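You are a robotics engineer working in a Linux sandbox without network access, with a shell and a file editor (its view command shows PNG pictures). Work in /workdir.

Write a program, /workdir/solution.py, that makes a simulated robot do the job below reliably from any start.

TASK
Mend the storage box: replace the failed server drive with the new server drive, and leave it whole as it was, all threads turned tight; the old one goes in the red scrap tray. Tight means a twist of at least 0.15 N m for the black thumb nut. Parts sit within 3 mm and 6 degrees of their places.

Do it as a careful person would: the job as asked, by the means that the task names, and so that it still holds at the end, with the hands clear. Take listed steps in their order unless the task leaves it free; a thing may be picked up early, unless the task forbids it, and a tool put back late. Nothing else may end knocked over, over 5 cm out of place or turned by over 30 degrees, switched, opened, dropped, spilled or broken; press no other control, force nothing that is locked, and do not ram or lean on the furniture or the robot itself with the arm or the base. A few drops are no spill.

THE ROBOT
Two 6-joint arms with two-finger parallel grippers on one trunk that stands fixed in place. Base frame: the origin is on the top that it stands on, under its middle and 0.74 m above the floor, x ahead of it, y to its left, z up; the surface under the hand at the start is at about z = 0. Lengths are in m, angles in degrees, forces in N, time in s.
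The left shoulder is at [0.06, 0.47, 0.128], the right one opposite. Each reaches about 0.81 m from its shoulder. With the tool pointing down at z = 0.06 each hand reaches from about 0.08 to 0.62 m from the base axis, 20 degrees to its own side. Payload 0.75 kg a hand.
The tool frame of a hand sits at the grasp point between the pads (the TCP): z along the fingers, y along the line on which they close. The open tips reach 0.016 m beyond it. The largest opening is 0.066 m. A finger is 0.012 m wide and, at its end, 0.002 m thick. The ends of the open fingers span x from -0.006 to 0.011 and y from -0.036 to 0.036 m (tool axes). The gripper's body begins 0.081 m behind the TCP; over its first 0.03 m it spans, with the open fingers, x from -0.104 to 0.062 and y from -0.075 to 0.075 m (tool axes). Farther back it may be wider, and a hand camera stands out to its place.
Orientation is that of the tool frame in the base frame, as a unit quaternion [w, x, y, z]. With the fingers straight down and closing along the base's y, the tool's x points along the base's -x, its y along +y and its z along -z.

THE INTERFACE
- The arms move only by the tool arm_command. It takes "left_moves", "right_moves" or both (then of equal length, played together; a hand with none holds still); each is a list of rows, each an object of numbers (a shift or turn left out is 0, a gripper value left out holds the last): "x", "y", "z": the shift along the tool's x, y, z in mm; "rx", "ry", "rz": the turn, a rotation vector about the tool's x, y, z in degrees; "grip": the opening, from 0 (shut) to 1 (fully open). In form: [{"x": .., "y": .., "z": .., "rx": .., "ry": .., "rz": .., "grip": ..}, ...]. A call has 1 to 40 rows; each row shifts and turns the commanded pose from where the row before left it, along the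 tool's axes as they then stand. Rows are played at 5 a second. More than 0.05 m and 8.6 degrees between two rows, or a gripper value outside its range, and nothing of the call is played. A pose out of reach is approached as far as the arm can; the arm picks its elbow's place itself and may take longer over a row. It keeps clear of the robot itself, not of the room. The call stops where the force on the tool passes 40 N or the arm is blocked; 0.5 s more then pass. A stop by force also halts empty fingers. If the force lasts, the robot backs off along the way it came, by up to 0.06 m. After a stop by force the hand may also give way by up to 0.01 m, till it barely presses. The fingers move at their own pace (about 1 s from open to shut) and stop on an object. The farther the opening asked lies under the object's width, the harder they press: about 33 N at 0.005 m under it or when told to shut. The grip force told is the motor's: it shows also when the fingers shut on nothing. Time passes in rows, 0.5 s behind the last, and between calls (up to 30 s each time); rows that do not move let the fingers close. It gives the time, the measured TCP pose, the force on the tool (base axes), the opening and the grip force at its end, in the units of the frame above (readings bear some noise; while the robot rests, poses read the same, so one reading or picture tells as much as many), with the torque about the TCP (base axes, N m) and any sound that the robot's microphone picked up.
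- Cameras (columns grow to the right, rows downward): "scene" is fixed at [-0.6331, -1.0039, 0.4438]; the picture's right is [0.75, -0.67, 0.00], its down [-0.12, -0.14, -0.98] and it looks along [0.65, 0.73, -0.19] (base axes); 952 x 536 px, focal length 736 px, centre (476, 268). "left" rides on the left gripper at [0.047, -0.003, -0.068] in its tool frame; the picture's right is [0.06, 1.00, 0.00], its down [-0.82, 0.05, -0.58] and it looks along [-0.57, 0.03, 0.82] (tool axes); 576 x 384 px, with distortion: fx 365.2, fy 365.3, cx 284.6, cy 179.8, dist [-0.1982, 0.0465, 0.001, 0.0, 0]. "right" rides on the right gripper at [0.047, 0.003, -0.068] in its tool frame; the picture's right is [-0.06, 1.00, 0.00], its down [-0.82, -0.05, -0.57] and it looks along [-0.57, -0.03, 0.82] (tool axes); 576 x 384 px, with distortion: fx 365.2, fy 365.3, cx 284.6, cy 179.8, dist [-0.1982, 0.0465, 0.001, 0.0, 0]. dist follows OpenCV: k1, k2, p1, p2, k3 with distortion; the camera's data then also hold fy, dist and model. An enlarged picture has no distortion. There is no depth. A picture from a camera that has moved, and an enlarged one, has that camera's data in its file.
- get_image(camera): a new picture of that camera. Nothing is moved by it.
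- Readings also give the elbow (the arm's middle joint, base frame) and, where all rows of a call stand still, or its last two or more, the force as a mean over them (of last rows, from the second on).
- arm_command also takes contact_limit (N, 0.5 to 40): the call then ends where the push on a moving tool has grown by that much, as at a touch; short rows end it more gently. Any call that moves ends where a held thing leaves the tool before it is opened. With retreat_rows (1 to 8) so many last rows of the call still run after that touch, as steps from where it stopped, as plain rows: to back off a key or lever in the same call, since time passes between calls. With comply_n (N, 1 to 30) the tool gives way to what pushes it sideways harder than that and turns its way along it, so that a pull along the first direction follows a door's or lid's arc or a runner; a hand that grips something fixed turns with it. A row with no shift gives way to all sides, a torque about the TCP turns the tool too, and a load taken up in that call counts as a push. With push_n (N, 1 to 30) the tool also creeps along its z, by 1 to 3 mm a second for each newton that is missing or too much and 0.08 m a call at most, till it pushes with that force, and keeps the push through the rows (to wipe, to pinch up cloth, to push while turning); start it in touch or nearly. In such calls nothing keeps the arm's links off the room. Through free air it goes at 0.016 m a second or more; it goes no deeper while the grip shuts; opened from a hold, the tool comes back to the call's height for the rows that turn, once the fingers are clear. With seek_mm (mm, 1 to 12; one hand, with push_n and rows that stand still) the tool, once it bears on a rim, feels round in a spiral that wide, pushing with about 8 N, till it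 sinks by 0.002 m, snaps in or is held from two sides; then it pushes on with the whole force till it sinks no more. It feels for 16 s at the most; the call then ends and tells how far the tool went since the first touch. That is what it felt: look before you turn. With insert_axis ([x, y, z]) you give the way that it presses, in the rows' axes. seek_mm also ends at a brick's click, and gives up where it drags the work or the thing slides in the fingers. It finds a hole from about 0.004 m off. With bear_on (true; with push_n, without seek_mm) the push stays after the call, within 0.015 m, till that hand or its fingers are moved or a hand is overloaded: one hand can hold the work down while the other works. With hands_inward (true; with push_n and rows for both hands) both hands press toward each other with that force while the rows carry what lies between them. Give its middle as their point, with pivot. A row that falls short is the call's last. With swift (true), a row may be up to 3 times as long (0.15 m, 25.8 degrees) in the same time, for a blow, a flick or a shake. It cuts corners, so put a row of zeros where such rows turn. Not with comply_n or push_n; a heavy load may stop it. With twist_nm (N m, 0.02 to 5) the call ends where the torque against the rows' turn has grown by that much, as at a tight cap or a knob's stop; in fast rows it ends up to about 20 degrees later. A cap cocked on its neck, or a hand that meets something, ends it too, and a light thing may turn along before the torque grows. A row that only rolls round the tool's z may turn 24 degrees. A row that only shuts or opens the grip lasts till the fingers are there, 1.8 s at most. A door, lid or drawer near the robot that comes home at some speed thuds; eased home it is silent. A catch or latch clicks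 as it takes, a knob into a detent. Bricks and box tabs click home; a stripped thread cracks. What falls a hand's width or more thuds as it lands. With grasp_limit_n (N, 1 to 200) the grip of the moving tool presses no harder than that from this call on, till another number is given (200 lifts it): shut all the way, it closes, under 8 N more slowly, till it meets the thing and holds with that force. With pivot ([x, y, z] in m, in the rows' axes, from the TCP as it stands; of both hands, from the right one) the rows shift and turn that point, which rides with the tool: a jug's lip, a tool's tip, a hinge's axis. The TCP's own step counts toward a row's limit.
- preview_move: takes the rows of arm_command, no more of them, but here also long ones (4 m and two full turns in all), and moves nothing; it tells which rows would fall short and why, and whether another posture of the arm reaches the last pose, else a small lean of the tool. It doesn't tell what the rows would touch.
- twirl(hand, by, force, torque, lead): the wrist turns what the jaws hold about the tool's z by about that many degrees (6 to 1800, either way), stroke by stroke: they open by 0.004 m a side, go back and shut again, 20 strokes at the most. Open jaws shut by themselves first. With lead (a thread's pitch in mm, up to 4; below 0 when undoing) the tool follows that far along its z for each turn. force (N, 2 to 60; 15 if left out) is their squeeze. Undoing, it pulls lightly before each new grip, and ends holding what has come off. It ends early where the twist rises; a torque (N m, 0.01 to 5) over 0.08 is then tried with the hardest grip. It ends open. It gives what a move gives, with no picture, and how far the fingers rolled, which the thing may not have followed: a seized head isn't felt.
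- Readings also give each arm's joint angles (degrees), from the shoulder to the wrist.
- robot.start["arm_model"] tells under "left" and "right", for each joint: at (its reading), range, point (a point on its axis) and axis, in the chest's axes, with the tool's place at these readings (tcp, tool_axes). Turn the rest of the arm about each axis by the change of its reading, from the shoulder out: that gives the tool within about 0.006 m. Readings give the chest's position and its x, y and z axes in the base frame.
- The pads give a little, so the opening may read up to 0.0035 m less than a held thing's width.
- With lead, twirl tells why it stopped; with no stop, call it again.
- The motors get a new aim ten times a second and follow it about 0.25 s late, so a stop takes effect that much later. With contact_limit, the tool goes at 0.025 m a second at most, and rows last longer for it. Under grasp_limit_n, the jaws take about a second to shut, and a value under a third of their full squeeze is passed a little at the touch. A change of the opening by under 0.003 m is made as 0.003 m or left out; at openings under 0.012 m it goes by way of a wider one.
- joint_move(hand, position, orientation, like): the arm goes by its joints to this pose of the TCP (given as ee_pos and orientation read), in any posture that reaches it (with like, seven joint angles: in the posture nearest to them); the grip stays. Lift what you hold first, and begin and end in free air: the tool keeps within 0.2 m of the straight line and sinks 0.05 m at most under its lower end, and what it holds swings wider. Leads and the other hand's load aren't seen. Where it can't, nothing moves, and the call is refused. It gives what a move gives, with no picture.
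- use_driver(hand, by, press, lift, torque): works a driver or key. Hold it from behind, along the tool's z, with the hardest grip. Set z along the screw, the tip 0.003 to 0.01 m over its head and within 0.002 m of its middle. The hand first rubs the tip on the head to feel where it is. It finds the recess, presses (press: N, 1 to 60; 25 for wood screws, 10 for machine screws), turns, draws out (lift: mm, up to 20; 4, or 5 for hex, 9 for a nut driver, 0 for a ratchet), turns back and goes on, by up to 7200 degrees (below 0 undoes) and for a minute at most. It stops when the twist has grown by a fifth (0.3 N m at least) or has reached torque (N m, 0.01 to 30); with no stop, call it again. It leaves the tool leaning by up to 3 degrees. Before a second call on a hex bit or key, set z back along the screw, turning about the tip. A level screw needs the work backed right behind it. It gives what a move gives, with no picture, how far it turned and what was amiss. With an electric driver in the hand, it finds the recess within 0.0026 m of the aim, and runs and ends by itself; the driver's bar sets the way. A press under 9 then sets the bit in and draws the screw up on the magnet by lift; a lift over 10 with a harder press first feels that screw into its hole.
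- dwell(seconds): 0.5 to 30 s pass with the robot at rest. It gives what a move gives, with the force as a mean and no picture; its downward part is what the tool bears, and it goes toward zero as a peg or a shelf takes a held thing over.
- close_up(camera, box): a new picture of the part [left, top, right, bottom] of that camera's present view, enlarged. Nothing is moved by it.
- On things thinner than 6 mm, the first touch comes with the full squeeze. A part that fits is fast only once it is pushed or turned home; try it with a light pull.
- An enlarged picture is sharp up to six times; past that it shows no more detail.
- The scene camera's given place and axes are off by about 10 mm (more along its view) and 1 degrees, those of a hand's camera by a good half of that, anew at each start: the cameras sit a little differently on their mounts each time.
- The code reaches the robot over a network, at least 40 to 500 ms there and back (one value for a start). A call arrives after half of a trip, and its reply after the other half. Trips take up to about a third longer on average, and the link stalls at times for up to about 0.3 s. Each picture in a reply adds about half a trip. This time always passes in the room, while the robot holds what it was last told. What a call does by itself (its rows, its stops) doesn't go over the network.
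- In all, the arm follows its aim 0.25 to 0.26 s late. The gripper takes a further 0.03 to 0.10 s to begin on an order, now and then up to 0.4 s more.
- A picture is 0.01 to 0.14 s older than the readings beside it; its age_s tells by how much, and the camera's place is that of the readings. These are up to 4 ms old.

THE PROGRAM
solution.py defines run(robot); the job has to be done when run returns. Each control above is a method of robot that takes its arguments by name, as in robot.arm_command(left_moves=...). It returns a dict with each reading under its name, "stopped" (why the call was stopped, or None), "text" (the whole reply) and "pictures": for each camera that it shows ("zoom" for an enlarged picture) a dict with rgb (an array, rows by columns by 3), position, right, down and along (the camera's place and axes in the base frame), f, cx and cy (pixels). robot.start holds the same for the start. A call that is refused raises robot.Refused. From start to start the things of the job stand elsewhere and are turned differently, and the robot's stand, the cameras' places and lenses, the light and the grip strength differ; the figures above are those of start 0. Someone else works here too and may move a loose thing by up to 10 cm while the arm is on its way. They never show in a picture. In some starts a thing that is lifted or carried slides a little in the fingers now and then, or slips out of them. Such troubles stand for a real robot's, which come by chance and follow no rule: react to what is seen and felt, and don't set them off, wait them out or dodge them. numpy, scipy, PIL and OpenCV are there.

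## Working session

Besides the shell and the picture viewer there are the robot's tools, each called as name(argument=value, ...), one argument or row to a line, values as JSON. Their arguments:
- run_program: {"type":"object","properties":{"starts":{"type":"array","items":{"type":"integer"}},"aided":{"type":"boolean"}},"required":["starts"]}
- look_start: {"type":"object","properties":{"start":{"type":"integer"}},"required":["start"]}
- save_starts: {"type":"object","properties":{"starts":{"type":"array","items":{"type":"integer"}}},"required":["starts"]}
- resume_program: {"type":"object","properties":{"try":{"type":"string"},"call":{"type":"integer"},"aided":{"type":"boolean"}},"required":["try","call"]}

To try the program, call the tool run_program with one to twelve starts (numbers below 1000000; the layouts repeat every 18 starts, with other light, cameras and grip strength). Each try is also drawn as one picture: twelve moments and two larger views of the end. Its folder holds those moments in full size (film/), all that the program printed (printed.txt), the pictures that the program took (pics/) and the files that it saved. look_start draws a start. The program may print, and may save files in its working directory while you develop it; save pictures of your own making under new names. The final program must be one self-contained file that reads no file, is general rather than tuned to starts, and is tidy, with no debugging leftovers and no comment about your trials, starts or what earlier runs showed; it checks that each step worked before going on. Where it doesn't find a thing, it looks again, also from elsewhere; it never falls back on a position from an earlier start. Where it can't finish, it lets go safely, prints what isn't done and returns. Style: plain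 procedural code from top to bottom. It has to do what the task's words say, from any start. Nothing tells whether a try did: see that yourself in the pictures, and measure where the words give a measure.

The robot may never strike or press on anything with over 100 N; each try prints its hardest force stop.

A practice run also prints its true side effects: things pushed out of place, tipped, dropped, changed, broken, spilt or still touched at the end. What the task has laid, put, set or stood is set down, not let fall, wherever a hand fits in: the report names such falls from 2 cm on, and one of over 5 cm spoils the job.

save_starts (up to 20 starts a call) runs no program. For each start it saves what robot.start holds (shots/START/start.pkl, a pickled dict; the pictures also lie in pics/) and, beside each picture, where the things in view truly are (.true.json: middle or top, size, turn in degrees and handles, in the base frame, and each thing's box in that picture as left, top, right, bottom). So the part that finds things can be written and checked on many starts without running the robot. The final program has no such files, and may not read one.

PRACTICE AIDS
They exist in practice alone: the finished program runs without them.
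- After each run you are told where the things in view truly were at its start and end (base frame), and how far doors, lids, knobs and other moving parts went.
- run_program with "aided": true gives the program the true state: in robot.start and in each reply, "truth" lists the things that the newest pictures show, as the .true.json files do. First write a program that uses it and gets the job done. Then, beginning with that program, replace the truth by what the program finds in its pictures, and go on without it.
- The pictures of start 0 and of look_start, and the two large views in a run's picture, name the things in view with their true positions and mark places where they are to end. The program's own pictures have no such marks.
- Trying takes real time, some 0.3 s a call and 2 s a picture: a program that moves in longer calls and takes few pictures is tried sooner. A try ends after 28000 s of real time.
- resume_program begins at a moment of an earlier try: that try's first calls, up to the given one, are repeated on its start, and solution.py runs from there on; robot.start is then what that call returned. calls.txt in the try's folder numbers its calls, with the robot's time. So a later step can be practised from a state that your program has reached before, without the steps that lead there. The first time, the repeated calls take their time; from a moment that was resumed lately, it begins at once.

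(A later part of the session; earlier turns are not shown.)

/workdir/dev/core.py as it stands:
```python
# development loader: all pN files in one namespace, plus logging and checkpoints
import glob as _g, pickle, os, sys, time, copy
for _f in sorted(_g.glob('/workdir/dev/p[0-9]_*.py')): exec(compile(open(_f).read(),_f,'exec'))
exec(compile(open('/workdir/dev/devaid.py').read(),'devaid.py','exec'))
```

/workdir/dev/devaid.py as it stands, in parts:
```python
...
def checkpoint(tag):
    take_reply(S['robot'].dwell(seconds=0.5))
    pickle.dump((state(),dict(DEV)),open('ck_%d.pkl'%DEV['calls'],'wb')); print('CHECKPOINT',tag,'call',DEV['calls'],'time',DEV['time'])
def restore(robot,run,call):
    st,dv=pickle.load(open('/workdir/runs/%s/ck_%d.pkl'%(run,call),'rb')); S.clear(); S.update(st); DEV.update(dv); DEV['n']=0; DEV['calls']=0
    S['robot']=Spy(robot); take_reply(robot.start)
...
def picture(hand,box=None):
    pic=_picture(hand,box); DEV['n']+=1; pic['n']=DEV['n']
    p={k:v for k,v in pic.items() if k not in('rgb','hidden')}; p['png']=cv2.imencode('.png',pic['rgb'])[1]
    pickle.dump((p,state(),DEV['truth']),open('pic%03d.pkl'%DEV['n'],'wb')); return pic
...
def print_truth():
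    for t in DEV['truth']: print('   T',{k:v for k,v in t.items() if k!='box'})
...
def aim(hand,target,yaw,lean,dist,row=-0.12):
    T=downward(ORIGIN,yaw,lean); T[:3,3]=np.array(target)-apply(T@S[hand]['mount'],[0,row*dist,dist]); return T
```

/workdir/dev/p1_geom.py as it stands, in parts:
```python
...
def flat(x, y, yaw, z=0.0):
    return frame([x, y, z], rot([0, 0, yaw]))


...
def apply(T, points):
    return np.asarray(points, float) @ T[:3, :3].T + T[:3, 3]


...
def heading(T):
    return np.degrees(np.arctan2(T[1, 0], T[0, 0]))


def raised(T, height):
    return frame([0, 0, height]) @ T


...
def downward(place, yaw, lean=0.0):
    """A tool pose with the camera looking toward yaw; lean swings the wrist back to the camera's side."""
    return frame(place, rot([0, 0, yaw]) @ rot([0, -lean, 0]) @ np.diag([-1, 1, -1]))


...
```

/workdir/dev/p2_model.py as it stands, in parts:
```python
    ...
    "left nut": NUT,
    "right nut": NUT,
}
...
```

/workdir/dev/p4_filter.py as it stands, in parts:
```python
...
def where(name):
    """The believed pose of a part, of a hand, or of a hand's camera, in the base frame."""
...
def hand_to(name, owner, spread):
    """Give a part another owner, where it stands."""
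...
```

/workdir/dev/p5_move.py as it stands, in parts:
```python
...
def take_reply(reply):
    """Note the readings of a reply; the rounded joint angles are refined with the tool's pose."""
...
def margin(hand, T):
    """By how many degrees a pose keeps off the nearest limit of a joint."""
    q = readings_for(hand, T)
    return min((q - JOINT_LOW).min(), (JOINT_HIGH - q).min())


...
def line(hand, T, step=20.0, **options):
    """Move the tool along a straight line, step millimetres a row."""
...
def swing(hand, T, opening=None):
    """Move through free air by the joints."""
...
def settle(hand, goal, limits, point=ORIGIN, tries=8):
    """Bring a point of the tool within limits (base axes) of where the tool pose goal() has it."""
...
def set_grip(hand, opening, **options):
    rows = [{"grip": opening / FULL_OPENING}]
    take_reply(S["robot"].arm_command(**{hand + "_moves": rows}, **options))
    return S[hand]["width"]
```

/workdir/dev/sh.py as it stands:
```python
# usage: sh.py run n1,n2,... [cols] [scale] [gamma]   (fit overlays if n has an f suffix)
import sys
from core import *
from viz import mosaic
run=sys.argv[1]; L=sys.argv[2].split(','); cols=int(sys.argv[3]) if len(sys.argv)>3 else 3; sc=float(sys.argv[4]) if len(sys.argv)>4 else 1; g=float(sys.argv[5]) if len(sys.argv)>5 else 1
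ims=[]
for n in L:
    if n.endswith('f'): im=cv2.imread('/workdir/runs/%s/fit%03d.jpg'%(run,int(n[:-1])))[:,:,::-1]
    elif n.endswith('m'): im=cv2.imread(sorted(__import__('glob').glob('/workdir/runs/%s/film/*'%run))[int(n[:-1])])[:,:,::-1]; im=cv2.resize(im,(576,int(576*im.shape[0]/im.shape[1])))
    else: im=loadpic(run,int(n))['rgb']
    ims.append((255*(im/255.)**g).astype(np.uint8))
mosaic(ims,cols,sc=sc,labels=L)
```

resume_program(
  try="011_start0",
  call=37,
  aided=true,
)

```text
start 0: the program ran to its end; ended at 195 s after 56 calls; force stops 0; side effects: wj nas nut0 is still touched; picture: runs/012_start0/film.png
truly, at the start (base frame, m): storage box chassis middle [0.154, 0.017, 0.079], turned -76.0 degrees; storage box hood middle [0.154, 0.017, 0.125], turned -76.0 degrees; new server drive middle [0.158, -0.245, 0.054], turned -90.0 degrees; black thumb nut middle [0.132, 0.105, 0.158], turned -76.0 degrees; black thumb nut middle [0.176, -0.07, 0.158], turned -76.0 degrees; red scrap tray middle [0.193, 0.245, 0.018], turned -90.0 degrees; leaflet middle [0.457, -0.28, 0.133], turned -93.0 degrees
truly, at the end (base frame, m): storage box chassis middle [0.154, 0.018, 0.079], turned -76.0 degrees; fan bridge middle [0.154, 0.018, 0.139], turned -75.0 degrees; storage box hood middle [0.154, 0.018, 0.125], turned -75.0 degrees; new server drive middle [0.158, -0.245, 0.054], turned -90.0 degrees; black thumb nut middle [0.133, 0.104, 0.188], turned 164.0 degrees; black thumb nut middle [0.176, -0.069, 0.158], turned -76.0 degrees; red scrap tray middle [0.193, 0.245, 0.018], turned -90.0 degrees; leaflet middle [0.457, -0.28, 0.133], turned -93.0 degrees
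.29 -0.36  0.22 -0.04 -0.  ]
grip 0.0228 32.8 [ 0.33 -0.48 -0.36  0.18  0.06 -0.  ] [0.8, -5.9, -0.3]
rolled [ -0.9    0.09   0.79  -0.33   0.35 -60.84] [0.2, -1.3, 0.3] [0.0, 0.25, -0.06] ([0.132, 0.105, 0.162], -17.0, 0)
pull [ 0.2   0.19 -0.03  0.45 -0.01  1.04] [-0.8, -1.6, -4.4] 0.0228
settle 0.8684216174389394 [ 0.14  0.62 -0.27  0.52  0.04 -0.  ]
grip 0.0218 33.5 [ 0.33  0.2  -0.27  0.37 -0.01 -0.  ] [-0.4, -2.4, 0.7]
rolled [ -0.48  -0.09   0.52  -0.21   0.6  -60.86] [-0.1, -1.3, 0.6] [0.0, 0.14, -0.07] ([0.132, 0.105, 0.162], -79.0, 0)
pull [-0.02  0.    0.29  0.1  -0.31  1.69] [0.7, 0.8, -9.2] 0.0215
settle 0.8739650052118179 [-0.16 -0.7   0.46 -0.16  0.07 -0.  ]
grip 0.0223 33.1 [ 0.35  0.19  0.54 -0.   -0.1   0.  ] [1.2, -1.8, 0.4]
rolled [ -0.91  -0.39   0.71  -0.09  -0.03 -60.85] [-0.3, 1.7, 0.3] [0.12, 0.25, -0.04] ([0.132, 0.105, 0.163], -138.0, 0)
pull [ 0.   -0.02  0.01  0.02  0.01  0.9 ] [1.3, -0.4, -1.5] 0.0222
settle 0.8275825313943524 [ 0.66  0.08  0.36 -0.07 -0.23  0.  ]
grip 0.0228 33.4 [ 0.85 -0.2   0.35 -0.19 -0.24  0.  ] [0.7, -1.6, 1.7]
rolled [ -1.33  -0.4    0.29   0.14  -0.16 -60.76] [0.3, -1.9, 1.1] [0.02, 0.02, -0.03] ([0.132, 0.105, 0.163], 163.0, 0)
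pull [ 0.12 -0.23  4.6   0.11  0.    0.81] [0.9, -2.5, 1.3] 0.0228
   T {'name': 'storage box chassis', 'centre': [0.154, 0.018, 0.079], 'size': [0.22, 0.104, 0.157], 'yaw': -76.0, 'tilt': 0, 'foot_top_z': [0.0, 0.157]}
   T {'name': 'fan bridge', 'centre': [0.154, 0.018, 0.139], 'size': [0.2, 0.052, 0.018], 'yaw': -75.0, 'tilt': 0, 'foot_top_z': [0.13, 0.149]}
   T {'name': 'storage box hood', 'centre': [0.154, 0.018, 0.125], 'size': [0.22, 0.104, 0.112], 'yaw': -75.0, 'tilt': 0, 'foot_top_z': [0.068, 0.182]}
   T {'name': 'new server drive', 'centre': [0.158, -0.245, 0.054], 'size': [0.015, 0.07, 0.1], 'yaw': -90.0, 'tilt': 0, 'foot_top_z': [0.004, 0.104]}
   T {'name': 'black thumb nut', 'centre': [0.133, 0.104, 0.188], 'size': [0.024, 0.024, 0.015], 'yaw': 164.0, 'tilt': 1, 'foot_top_z': [0.18, 0.196]}
   T {'name': 'black thumb nut', 'centre': [0.176, -0.069, 0.158], 'size': [0.024, 0.024, 0.015], 'yaw': -76.0, 'tilt': 0, 'foot_top_z': [0.151, 0.166]}
   T {'name': 'red scrap tray', 'centre': [0.193, 0.245, 0.018], 'size': [0.14, 0.17, 0.035], 'yaw': -90.0, 'tilt': 0, 'foot_top_z': [0.0, 0.035]}
   T {'name': 'leaflet', 'centre': [0.457, -0.28, 0.133], 'size': [0.42, 0.193, 0.265], 'yaw': -93.0, 'tilt': 0, 'foot_top_z': [0.0, 0.265]}
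CHECKPOINT nut off call 56 time 194.7
```

```bash
cd /workdir; grep -v '^   T' runs/012_start0/printed.txt | head -20; cd dev; python3 sh.py 012_start0 1,11m 2 1.3 0.7
```

```text
settle 0.2844385707537044 [-0.17  0.01  0.15 -0.17  0.1  -0.  ]
grip 0.0218 32.7 [-0.26  0.04  0.13 -0.11  0.19  0.  ] [0.3, 1.2, 0.7]
rolled [ -0.22  -0.2    0.72  -0.31  -0.24 -60.63] [-0.6, -1.4, 1.3] [0.06, -0.01, -0.11] ([0.132, 0.105, 0.159], -136.0, 0)
pull [ 0.01  0.09 -0.01  0.06  0.01  0.34] [0.5, -2.4, -6.8] 0.0217
settle 0.7174662245283681 [ 0.02 -0.57  0.44 -0.37  0.04 -0.  ]
grip 0.0228 33.3 [ 0.33 -0.26  0.44 -0.3   0.1  -0.  ] [-0.1, -0.9, 0.4]
rolled [ -0.99  -0.13   0.48  -0.15  -0.27 -60.79] [-1.1, 3.7, -2.5] [-0.05, -0.2, -0.08] ([0.132, 0.105, 0.16], 164.0, 0)
pull [-0.02  0.01  0.01  0.03  0.05  0.49] [-0.7, 1.1, -10.1] 0.0228
settle 0.8939282938711691 [ 0.03  0.72 -0.89  0.52  0.1  -0.  ]
grip 0.0218 32.9 [ 0.23 -0.11 -0.78  0.24  0.02 -0.  ] [0.2, -2.1, -1.3]
rolled [ -0.6   -0.37   0.5   -0.3    0.45 -60.9 ] [0.1, 0.7, -0.5] [-0.01, 0.12, -0.06] ([0.132, 0.105, 0.16], 101.0, 0)
pull [0.   0.02 0.01 0.04 0.02 0.63] [0.0, -1.6, -7.3] 0.0216
settle 0.5683126846006974 [ 0.23  0.41 -0.28  0.34  0.05 -0.  ]
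grip 0.0222 33.0 [-0.47  0.04 -0.58  0.32  0.21 -0.  ] [-0.7, -0.3, -0.7]
rolled [ -0.    -0.02   0.7   -0.29   0.36 -61.26] [0.6, -1.2, -0.4] [0.03, 0.16, -0.04] ([0.132, 0.105, 0.161], 42.0, 0)
pull [-0.   -0.09  0.01  0.07  0.03  1.12] [-0.2, 1.0, -8.6] 0.0218
settle 0.7932464258228467 [ 0.63 -0.29 -0.36  0.22 -0.04 -0.  ]
grip 0.0228 32.8 [ 0.33 -0.48 -0.36  0.18  0.06 -0.  ] [0.8, -5.9, -0.3]
rolled [ -0.9    0.09   0.79  -0.33   0.35 -60.84] [0.2, -1.3, 0.3] [0.0, 0.25, -0.06] ([0.132, 0.105, 0.162], -17.0, 0)
pull [ 0.2   0.19 -0.03  0.45 -0.01  1.04] [-0.8, -1.6, -4.4] 0.0228
```

View /workdir/pics/a.png

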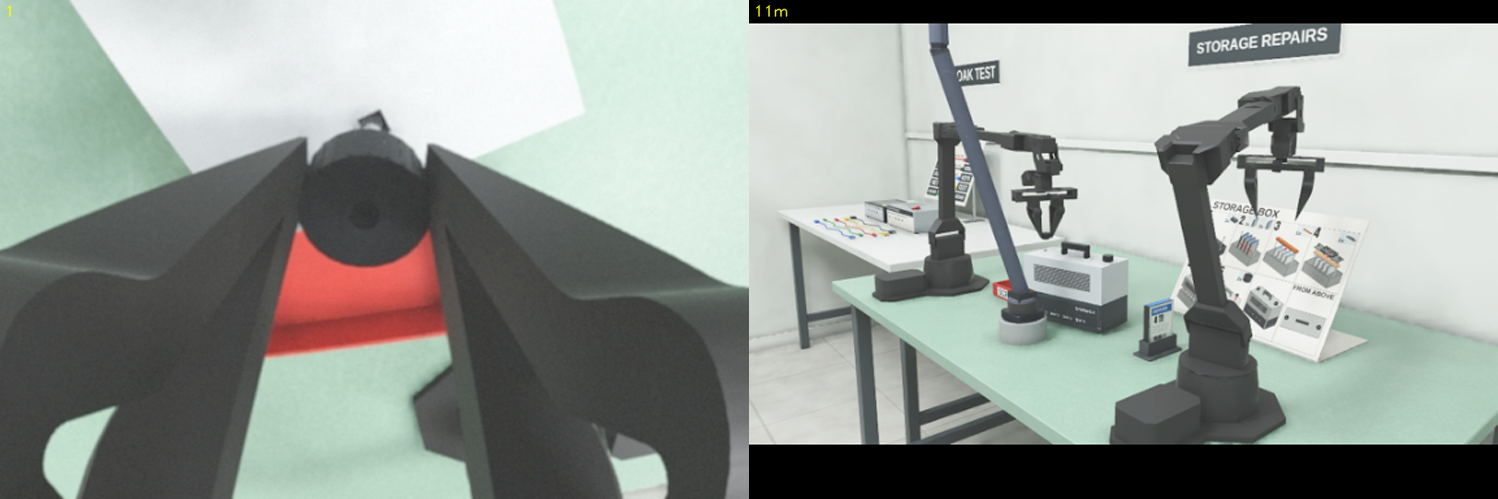

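```bash
cd /workdir
cat > dev/x1.py <<'EOF'
from core import *
def roll(hand,turn,before=(),after=(),**options):
    n=int(np.ceil(abs(turn)/22)); rows=list(before)+[{'rz':turn/n}]*n+list(after)
    r=take_reply(S['robot'].arm_command(**{hand+'_moves':rows},**options)); return r
def park(h): swing(h,downward([0.28,0.42*SIDE[h],0.3],-SIDE[h]*30))
def survey(target,name,along=(),views=None,hands=SIDE):
    for h in hands:
        s=SIDE[h]
        for yaw,lean,d in views or ((10,0,0.23),(40,15,0.27),(70,25,0.28),(100,10,0.23),(130,15,0.25),(165,0,0.22)):
            T=aim(h,target,-s*yaw,lean,d)
            if margin(h,T)<-2: print('skip',h,yaw,margin(h,T)); continue
            swing(h,T); p=picture(h)
            if name: see(p,name,along)
        swing(h,downward([0.28,0.42*s,0.3],-s*60))
EOF
cat > solution.py <<'EOF'
import sys; sys.path.insert(0,'/workdir/dev')
from x1 import *
def run(robot):
    restore(robot,'012_start0',56)
    def drop_nut(h,xy):
        s=SIDE[h]; line(h,raised(where(h),0.02)); T=downward([*xy,0.0185],-s*60)
        swing(h,raised(T,0.21)); line(h,raised(T,0.008)); line(h,T,3); set_grip(h,0.05); line(h,raised(T,0.04)); picture(h); line(h,raised(T,0.25))
        put(h+' nut',flat(*xy,0),[1,1,.3,.1,.1,.1]); park(h)
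    drop_nut('left',(0.36,0.42))
    h='right'; n='right nut'; s=-1
    G=lambda z=0:downward(apply(where(n),[0,0,0.0195+z]),-s*70)
    swing(h,G(0.05),0.04); line(h,G(0.025)); settle(h,lambda:G(0.025),[1,1,2,.5,.5,2])
    see(picture(h),'chassis',('hood','right nut')); line(h,G(),8)
    c=apply(where(n),[0,0,0.0195]); z=0
    for k in range(12):
        roll(h,(S[h]['q'][5]*s+150),before=[{'grip':0.55}] if k else [])
        G=lambda:downward(c+[0,0,z],heading(where(h))+180)
        settle(h,G,[.8,.8,1,.6,.6,5])
        set_grip(h,0); a=where(h)
        r=roll(h,-300); b=where(h); z+=0.00067
        if k<6: continue
        line(h,raised(b,0.004)); e=gap(where(h),b); print(k,'pull',e,S['reply'][h+'_contact_force'],S[h]['width'])
        if e[2]>2.5: break
        line(h,b)
    drop_nut(h,(0.27,-0.36))
    survey(apply(where('chassis'),[0,0,0.14]),'chassis',('hood',),((20,0,0.2),(100,10,0.2)))
    checkpoint('nuts off')
    h='left'; G=lambda z=0:where('hood')@downward([0,0,0.110+z],0,15)
    print(margin(h,G()),margin(h,G(0.1)))
    swing(h,G(0.045),0.045); see(picture(h),'hood'); line(h,G(),8); settle(h,G,[.7,.7,1,.5,.5,.7]); see(picture(h),'hood')
    a=where(h); print(set_grip(h,0),gap(where(h),a)); hand_to('hood',h,[.5]*6); see(picture(h),'hood')
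    a=where(h)
    for z in (0.01,0.04,0.07,0.10):
        line(h,raised(a,z),6); print(z,gap(where(h),raised(a,z)),S['reply'][h+'_contact_force'],S[h]['width']); settle(h,lambda:raised(a,z),[1,1,2,.7,.7,.7])
    see(picture(h),'hood'); print_truth(); checkpoint('hood up')
    H=flat(0.41,0.17,-50); P=lambda z:raised(H,z)@inv(where('hood'))@where(h)
    swing(h,P(0.17)); line(h,P(0.01)); settle(h,lambda:P(0.01),[2,2,1,.7,.7,2]); line(h,P(-0.001),3); print(gap(where('hood'),H),S['reply'][h+'_contact_force'])
    hand_to('hood',None,[1,1,1,.5,.5,1]); set_grip(h,0.066); line(h,raised(where(h),0.05)); see(picture(h),'hood'); line(h,raised(where(h),0.1)); park(h); print_truth()
    checkpoint('hood off')
    survey(apply(where('chassis'),[0,0,0.11]),None); print_truth()
EOF
```

```text
(no output)
```

resume_program(
  try="012_start0",
  call=56,
  aided=true,
)

```text
start 0: the program crashed; ended at 354 s after 103 calls; force stops 0; side effects: wj nas hood is still touched; wj nas failed does not stay where it was left; wj nas nut0 does not stay where it was left; wj nas hood does not stay where it was left; picture: runs/013_start0/film.png
truly, at the start (base frame, m): storage box chassis middle [0.154, 0.017, 0.079], turned -76.0 degrees; storage box hood middle [0.154, 0.017, 0.125], turned -76.0 degrees; new server drive middle [0.158, -0.245, 0.054], turned -90.0 degrees; black thumb nut middle [0.132, 0.105, 0.158], turned -76.0 degrees; black thumb nut middle [0.176, -0.07, 0.158], turned -76.0 degrees; red scrap tray middle [0.193, 0.245, 0.018], turned -90.0 degrees; leaflet middle [0.457, -0.28, 0.133], turned -93.0 degrees
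truly, at the end (base frame, m): storage box chassis middle [0.152, 0.022, 0.115], turned -76.0 degrees; storage box hood middle [0.153, 0.018, 0.169], turned -76.0 degrees; server drive middle [0.148, 0.04, 0.103], turned -76.0 degrees; new server drive middle [0.158, -0.245, 0.054], turned -90.0 degrees; server drive middle [0.165, -0.029, 0.099], turned -76.0 degrees; black thumb nut middle [0.131, 0.105, 0.2], turned 164.0 degrees; black thumb nut middle [0.264, -0.36, 0.008], turned -3.0 degrees; failed server drive middle [0.157, 0.005, 0.101], turned -76.0 degrees; leaflet middle [0.457, -0.28, 0.133], turned -93.0 degrees; red scrap tray middle [0.193, 0.245, 0.018], turned -90.0 degrees
215
   pic 4 left chassis score 0.79 n 261 [-0.21  0.07  0.4   0.09  0.05 -0.22] 
   pic 5 left chassis score 0.82 n 196 [ 0.44  0.46  0.57 -0.1  -0.    0.16] 
   pic 6 right chassis score 0.90 n 319 [ 0.17 -0.26 -0.18  0.05 -0.04 -0.09] 
   pic 7 right chassis score 0.83 n 207 [ 0.17  0.33  0.8  -0.24 -0.02 -0.07] 
CHECKPOINT nuts off call 65 time 293.5
22.31862173473219 22.304305118800542
   pic 8 left hood score 0.78 n 135 [-0.39 -0.86  0.14  0.52 -0.05  0.08] 
   pic 9 left hood score 0.79 n 221 [ 0.47 -0.27 -0.27  0.34  0.1  -0.12] 
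0.0155 [-0.4   0.88 -0.01  0.22  0.17  0.04]
   pic 10 left hood score 0.84 n 173 [0.99 0.01 0.02 0.26 0.29 0.13] 
0.01 [ 0.45  1.62 -4.12  0.76 -0.11 -0.2 ] [1.1, 1.7, -5.0] 0.0155
0.04 [ -1.82   5.59 -19.07   2.68   0.69   0.21] [-0.6, 3.4, -24.2] 0.0156
0.07 [  0.15   0.26 -10.87   1.39   0.29   0.2 ] [1.3, -8.3, -26.5] 0.0155
   [100 arm_command] stops so far: 1 | stopped in row 3 (left hand): the arm was blocked; the commanded pose is now the measured one
   [101 arm_command] stops so far: 1
   [102 arm_command] stops so far: 2 | stopped in row 11 (left hand): the arm was blocked; the commanded pose is now the measured one
0.1 [ -0.4    0.23 -50.42   6.32   1.72  -0.32] [-1.3, 0.5, -28.0] 0.0156
Traceback (most recent call last):
  File "solution.py", line 34, in run
    line(h,raised(a,z),6); print(z,gap(where(h),raised(a,z)),S['reply'][h+'_contact_force'],S[h]['width']); settle(h,lambda:raised(a,z),[1,1,2,.7,.7,.7])
                                                                                                            ~~~~~~^^^^^^^^^^^^^^^^^^^^^^^^^^^^^^^^^^^^^^^
  File "/workdir/dev/p5_move.py", line 139, in settle
    play(hand, [arm["q"] + best[1]])
    ~~~~^^^^^^^^^^^^^^^^^^^^^^^^^^^^
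  File "/workdir/dev/p5_move.py", line 73, in play
    stopped = take_reply(S["robot"].arm_command(**{hand + "_moves": rows}, **options))["stopped"]
                         ~~~~~~~~~~~~~~~~~~~~~~^^^^^^^^^^^^^^^^^^^^^^^^^^^^^^^^^^^^^^
  File "devaid.py", line 8, in g
Refused: row 1 steps farther than a row can; nothing moved
```

```bash
cd /workdir && ls dev runs && cat solution.py && cat runs/013_start0/printed.txt
```

```text
dev:
__pycache__
core.py
ctl.py
devaid.py
fit.py
hoodfits.pkl
kin.py
p1_geom.py
p2_model.py
p3_see.py
p4_filter.py
p5_move.py
plot.py
rb.py
sh.py
t_err.py
t_finger.py
t_hood.py
viz.py
x1.py

runs:
002_start1
003_start0
004_start0
004_start1
006_start2
007_start2
008_start0
009_start1
010_start1
011_start0
012_start0
013_start0
import sys; sys.path.insert(0,'/workdir/dev')
from x1 import *
def run(robot):
    restore(robot,'012_start0',56)
    def drop_nut(h,xy):
        s=SIDE[h]; line(h,raised(where(h),0.02)); T=downward([*xy,0.0185],-s*60)
        swing(h,raised(T,0.21)); line(h,raised(T,0.008)); line(h,T,3); set_grip(h,0.05); line(h,raised(T,0.04)); picture(h); line(h,raised(T,0.25))
        put(h+' nut',flat(*xy,0),[1,1,.3,.1,.1,.1]); park(h)
    drop_nut('left',(0.36,0.42))
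    h='right'; n='right nut'; s=-1
    G=lambda z=0:downward(apply(where(n),[0,0,0.0195+z]),-s*70)
    swing(h,G(0.05),0.04); line(h,G(0.025)); settle(h,lambda:G(0.025),[1,1,2,.5,.5,2])
    see(picture(h),'chassis',('hood','right nut')); line(h,G(),8)
    c=apply(where(n),[0,0,0.0195]); z=0
    for k in range(12):
        roll(h,(S[h]['q'][5]*s+150),before=[{'grip':0.55}] if k else [])
        G=lambda:downward(c+[0,0,z],heading(where(h))+180)
        settle(h,G,[.8,.8,1,.6,.6,5])
        set_grip(h,0); a=where(h)
        r=roll(h,-300); b=where(h); z+=0.00067
        if k<6: continue
        line(h,raised(b,0.004)); e=gap(where(h),b); print(k,'pull',e,S['reply'][h+'_contact_force'],S[h]['width'])
        if e[2]>2.5: break
        line(h,b)
    drop_nut(h,(0.27,-0.36))
    survey(apply(where('chassis'),[0,0,0.14]),'chassis',('hood',),((20,0,0.2),(100,10,0.2)))
    checkpoint('nuts off')
    h='left'; G=lambda z=0:where('hood')@downward([0,0,0.110+z],0,15)
    print(margin(h,G()),margin(h,G(0.1)))
    swing(h,G(0.045),0.045); see(picture(h),'hood'); line(h,G(),8); settle(h,G,[.7,.7,1,.5,.5,.7]); see(picture(h),'hood')
    a=where(h); print(set_grip(h,0),gap(where(h),a)); hand_to('hood',h,[.5]*6); see(picture(h),'hood')
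    a=where(h)
    for z in (0.01,0.04,0.07,0.10):
        line(h,raised(a,z),6); print(z,gap(where(h),raised(a,z)),S['reply'][h+'_contact_force'],S[h]['width']); settle(h,lambda:raised(a,z),[1,1,2,.7,.7,.7])
    see(picture(h),'hood'); print_truth(); checkpoint('hood up')
    H=flat(0.41,0.17,-50); P=lambda z:raised(H,z)@inv(where('hood'))@where(h)
    swing(h,P(0.17)); line(h,P(0.01)); settle(h,lambda:P(0.01),[2,2,1,.7,.7,2]); line(h,P(-0.001),3); print(gap(where('hood'),H),S['reply'][h+'_contact_force'])
    hand_to('hood',None,[1,1,1,.5,.5,1]); set_grip(h,0.066); line(h,raised(where(h),0.05)); see(picture(h),'hood'); line(h,raised(where(h),0.1)); park(h); print_truth()
    checkpoint('hood off')
    survey(apply(where('chassis'),[0,0,0.11]),None); print_truth()
   pic 2 right chassis score 0.86 n 279 [-0.26  0.36  0.52 -0.14  0.17  0.08] 
6 pull [-0.    0.    0.   -0.    0.   -0.39] [0.8, 0.8, -4.2] 0.0228
7 pull [ 0.    1.71  4.35  0.41 -0.02  0.22] [0.9, 1.6, 1.3] 0.0215
   pic 4 left chassis score 0.79 n 261 [-0.21  0.07  0.4   0.09  0.05 -0.22] 
   pic 5 left chassis score 0.82 n 196 [ 0.44  0.46  0.57 -0.1  -0.    0.16] 
   pic 6 right chassis score 0.90 n 319 [ 0.17 -0.26 -0.18  0.05 -0.04 -0.09] 
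   pic 7 right chassis score 0.83 n 207 [ 0.17  0.33  0.8  -0.24 -0.02 -0.07] 
CHECKPOINT nuts off call 65 time 293.5
22.31862173473219 22.304305118800542
   pic 8 left hood score 0.78 n 135 [-0.39 -0.86  0.14  0.52 -0.05  0.08] 
   pic 9 left hood score 0.79 n 221 [ 0.47 -0.27 -0.27  0.34  0.1  -0.12] 
0.0155 [-0.4   0.88 -0.01  0.22  0.17  0.04]
   pic 10 left hood score 0.84 n 173 [0.99 0.01 0.02 0.26 0.29 0.13] 
0.01 [ 0.45  1.62 -4.12  0.76 -0.11 -0.2 ] [1.1, 1.7, -5.0] 0.0155
0.04 [ -1.82   5.59 -19.07   2.68   0.69   0.21] [-0.6, 3.4, -24.2] 0.0156
0.07 [  0.15   0.26 -10.87   1.39   0.29   0.2 ] [1.3, -8.3, -26.5] 0.0155
   [100 arm_command] stops so far: 1 | stopped in row 3 (left hand): the arm was blocked; the commanded pose is now the measured one
   [101 arm_command] stops so far: 1
   [102 arm_command] stops so far: 2 | stopped in row 11 (left hand): the arm was blocked; the commanded pose is now the measured one
0.1 [ -0.4    0.23 -50.42   6.32   1.72  -0.32] [-1.3, 0.5, -28.0] 0.0156
Traceback (most recent call last):
  File "solution.py", line 34, in run
    line(h,raised(a,z),6); print(z,gap(where(h),raised(a,z)),S['reply'][h+'_contact_force'],S[h]['width']); settle(h,lambda:raised(a,z),[1,1,2,.7,.7,.7])
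                                                                                                            ~~~~~~^^^^^^^^^^^^^^^^^^^^^^^^^^^^^^^^^^^^^^^
  File "/workdir/dev/p5_move.py", line 139, in settle
    play(hand, [arm["q"] + best[1]])
    ~~~~^^^^^^^^^^^^^^^^^^^^^^^^^^^^
  File "/workdir/dev/p5_move.py", line 73, in play
    stopped = take_reply(S["robot"].arm_command(**{hand + "_moves": rows}, **options))["stopped"]
                         ~~~~~~~~~~~~~~~~~~~~~~^^^^^^^^^^^^^^^^^^^^^^^^^^^^^^^^^^^^^^
  File "devaid.py", line 8, in g
Refused: row 1 steps farther than a row can; nothing moved
```

```bash
cd /workdir/dev && cat p1_geom.py p2_model.py
```

```text
"""Replace the failed drive of the storage box and put the box together again.

The hand cameras do all the finding. Every picture is matched against edge models of the parts, and a
Kalman filter keeps both the places of the parts and the errors of the arms' readings up to date.
Lengths are in metres and angles in degrees; small offsets are six numbers in millimetres and degrees.
"""
import itertools

import cv2
import numpy as np
from scipy.spatial.transform import Rotation

SIDE = {"left": 1, "right": -1}
OTHER = {"left": "right", "right": "left"}
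UPPER_ARM, FOREARM, HAND, ELBOW_BEND = 0.30594, 0.3, 0.1998, 11.31
JOINT_LOW = np.array([-100, -95, 27, -150, 12, -171])
JOINT_HIGH = np.array([100, 66, 165, 150, 122, 171])
ORIGIN = np.zeros(3)

S = {}  # all that the program knows during a run


class Trouble(Exception):
    """A step could not be done."""


# ---------------------------------------------------------------- geometry

def rot(vector):
    return cv2.Rodrigues(np.radians(np.asarray(vector, float)))[0]


def rotvec(R):
    return Rotation.from_matrix(R).as_rotvec(degrees=True)


def frame(place=ORIGIN, R=None):
    T = np.eye(4)
    T[:3, 3] = place
    if R is not None:
        T[:3, :3] = R
    return T


def flat(x, y, yaw, z=0.0):
    return frame([x, y, z], rot([0, 0, yaw]))


def inv(T):
    return frame(-T[:3, :3].T @ T[:3, 3], T[:3, :3].T)


def apply(T, points):
    return np.asarray(points, float) @ T[:3, :3].T + T[:3, 3]


def unit(v):
    return v / (np.linalg.norm(v, axis=-1, keepdims=True) + 1e-12)


def heading(T):
    return np.degrees(np.arctan2(T[1, 0], T[0, 0]))


def raised(T, height):
    return frame([0, 0, height]) @ T


def gap(A, B):
    """How far A lies from B, in base axes."""
    return np.r_[(A[:3, 3] - B[:3, 3]) * 1000, rotvec(A[:3, :3] @ B[:3, :3].T)]


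def nudge(x, centre=ORIGIN):
    """The small motion x, turning about centre."""
    R = rot(x[3:])
    return frame(centre - R @ centre + np.asarray(x[:3]) / 1000, R)


def offset(A, B, centre=ORIGIN):
    """The nudge that takes A to B, in A's axes."""
    M = inv(A) @ B
    return np.r_[(apply(M, centre) - centre) * 1000, rotvec(M[:3, :3])]


def between(A, B, share):
    turn = rotvec(A[:3, :3].T @ B[:3, :3])
    return frame(A[:3, 3] + share * (B[:3, 3] - A[:3, 3]), A[:3, :3] @ rot(share * turn))


def downward(place, yaw, lean=0.0):
    """A tool pose with the camera looking toward yaw; lean swings the wrist back to the camera's side."""
    return frame(place, rot([0, 0, yaw]) @ rot([0, -lean, 0]) @ np.diag([-1, 1, -1]))


def shoulder(hand):
    return np.array([0.06, 0.47 * SIDE[hand], 0.128])


def forward(hand, q):
    s = SIDE[hand]
    R = rot([0, 0, -s * q[0]])
    p = shoulder(hand) + R @ rot([0, q[1] + ELBOW_BEND, 0]) @ [0, 0, UPPER_ARM]
    R = R @ rot([0, q[1] + q[2], 0])
    p = p + R @ [0, 0, FOREARM]
    R = R @ rot([0, 0, -s * q[3]]) @ rot([0, q[4], 0]) @ rot([0, 0, -s * q[5]])
    return frame(p + R @ [0, 0, HAND], R)


def inverse(hand, T):
    """Joint angles, elbow up, for a tool pose; the arm is stretched toward a pose that is too far."""
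    s = SIDE[hand]
    w = T[:3, 3] - HAND * T[:3, 2] - shoulder(hand)
    d = np.clip(np.linalg.norm(w), 0.05, UPPER_ARM + FOREARM - 1e-5)
    base = -s * np.degrees(np.arctan2(w[1], w[0]))
    slope = np.degrees(np.arctan2(np.hypot(w[0], w[1]), w[2]))
    upper = slope - np.degrees(np.arccos((UPPER_ARM**2 + d * d - FOREARM**2) / (2 * UPPER_ARM * d)))
    fore = slope + np.degrees(np.arccos((FOREARM**2 + d * d - UPPER_ARM**2) / (2 * FOREARM * d)))
    M = (rot([0, 0, -s * base]) @ rot([0, fore, 0])).T @ T[:3, :3]
    wrist = np.degrees([-s * np.arctan2(M[1, 2], M[0, 2]), np.arccos(np.clip(M[2, 2], -1, 1)),
                        -s * np.arctan2(M[2, 1], -M[2, 0])])
    return np.r_[base, upper - ELBOW_BEND, fore - upper + ELBOW_BEND, wrist]


def joint_jacobian(hand, q):
    T = forward(hand, q)
    return np.array([gap(forward(hand, q + e), T) * 100 for e in np.eye(6) * 0.01]).T


# ---------------------------------------------------------------- models of the parts, in millimetres
# The box's frame: x along it, to the right for one who faces its front; y to its back; z up from the table.

BLACK, DARK, MIDDLE, TABLE, LIGHT = 0.0, 0.1, 0.45, 0.6, 0.9
FINGER = np.array([[15.1, 26.3, -28], [8.6, -0.23, 15], [-2.7, 0.33, 16.4], [-16.7, 3.43, -33]]) / 1000
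KNUCKLE = np.array([[-24, 5, -58], [-10, 60, -60], [22, 60, -50], [22, 45, -28]]) / 1000
FIT_FLOOR = np.array([0.15, 0.15, 0.15, 0.08, 0.08, 0.08])
ROD = 0.09


def box(x0, x1, y0, y1, z0, z1, tone):
    return "box", np.array([min(x0, x1), min(y0, y1), z0, max(x0, x1), max(y0, y1), z1]) / 1000, tone


def cylinder(x, y, radius, z0, z1, tone):
    return "cylinder", np.array([x, y, radius, z0, z1]) / 1000, tone


def disc(x, y, radius, z, tone):
    return "disc", np.array([x, y, radius, z - 0.02, z + 0.02]) / 1000, tone


def shifted(solids, T):
    """The solids of a part that sits squarely at T."""
    moved = []
    for kind, g, tone in solids:
        if kind == "box":
            corners = apply(frame(T[:3, 3], np.round(T[:3, :3])), g.reshape(2, 3))
            moved.append((kind, np.r_[corners.min(0), corners.max(0)], tone))
        else:
            moved.append((kind, np.r_[apply(T, [g[0], g[1], 0])[:2], g[2], g[3:] + T[2, 3]], tone))
    return moved


NUT = [cylinder(0, 0, 11.9, 0, 15, DARK), disc(0, 0, 2.6, 15, BLACK)]
MODEL = {
    "chassis": [box(-110, 110, -51.5, 51.5, 0, 68, DARK)] + [cylinder(90 * s, 0, 2.5, 68, 157, LIGHT) for s in (1, -1)],
    "hood": [box(-110, 110, -52, 52, 0, 83, LIGHT), box(-36, 36, -7, 7, 100, 112, DARK)]
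            + [box(24 * s, 36 * s, -6.5, 6.5, 83, 100, DARK) for s in (1, -1)],
    "left nut": NUT,
    "right nut": NUT,
}
SEAT = {"hood": frame([0, 0, 0.068]), "left nut": frame([-ROD, 0, 0.151]), "right nut": frame([ROD, 0, 0.151])}

SLACK = np.array([0.04, 0.03, 0.04, 0.1, 0.07, 0.1])
FULL_OPENING = 0.066
```

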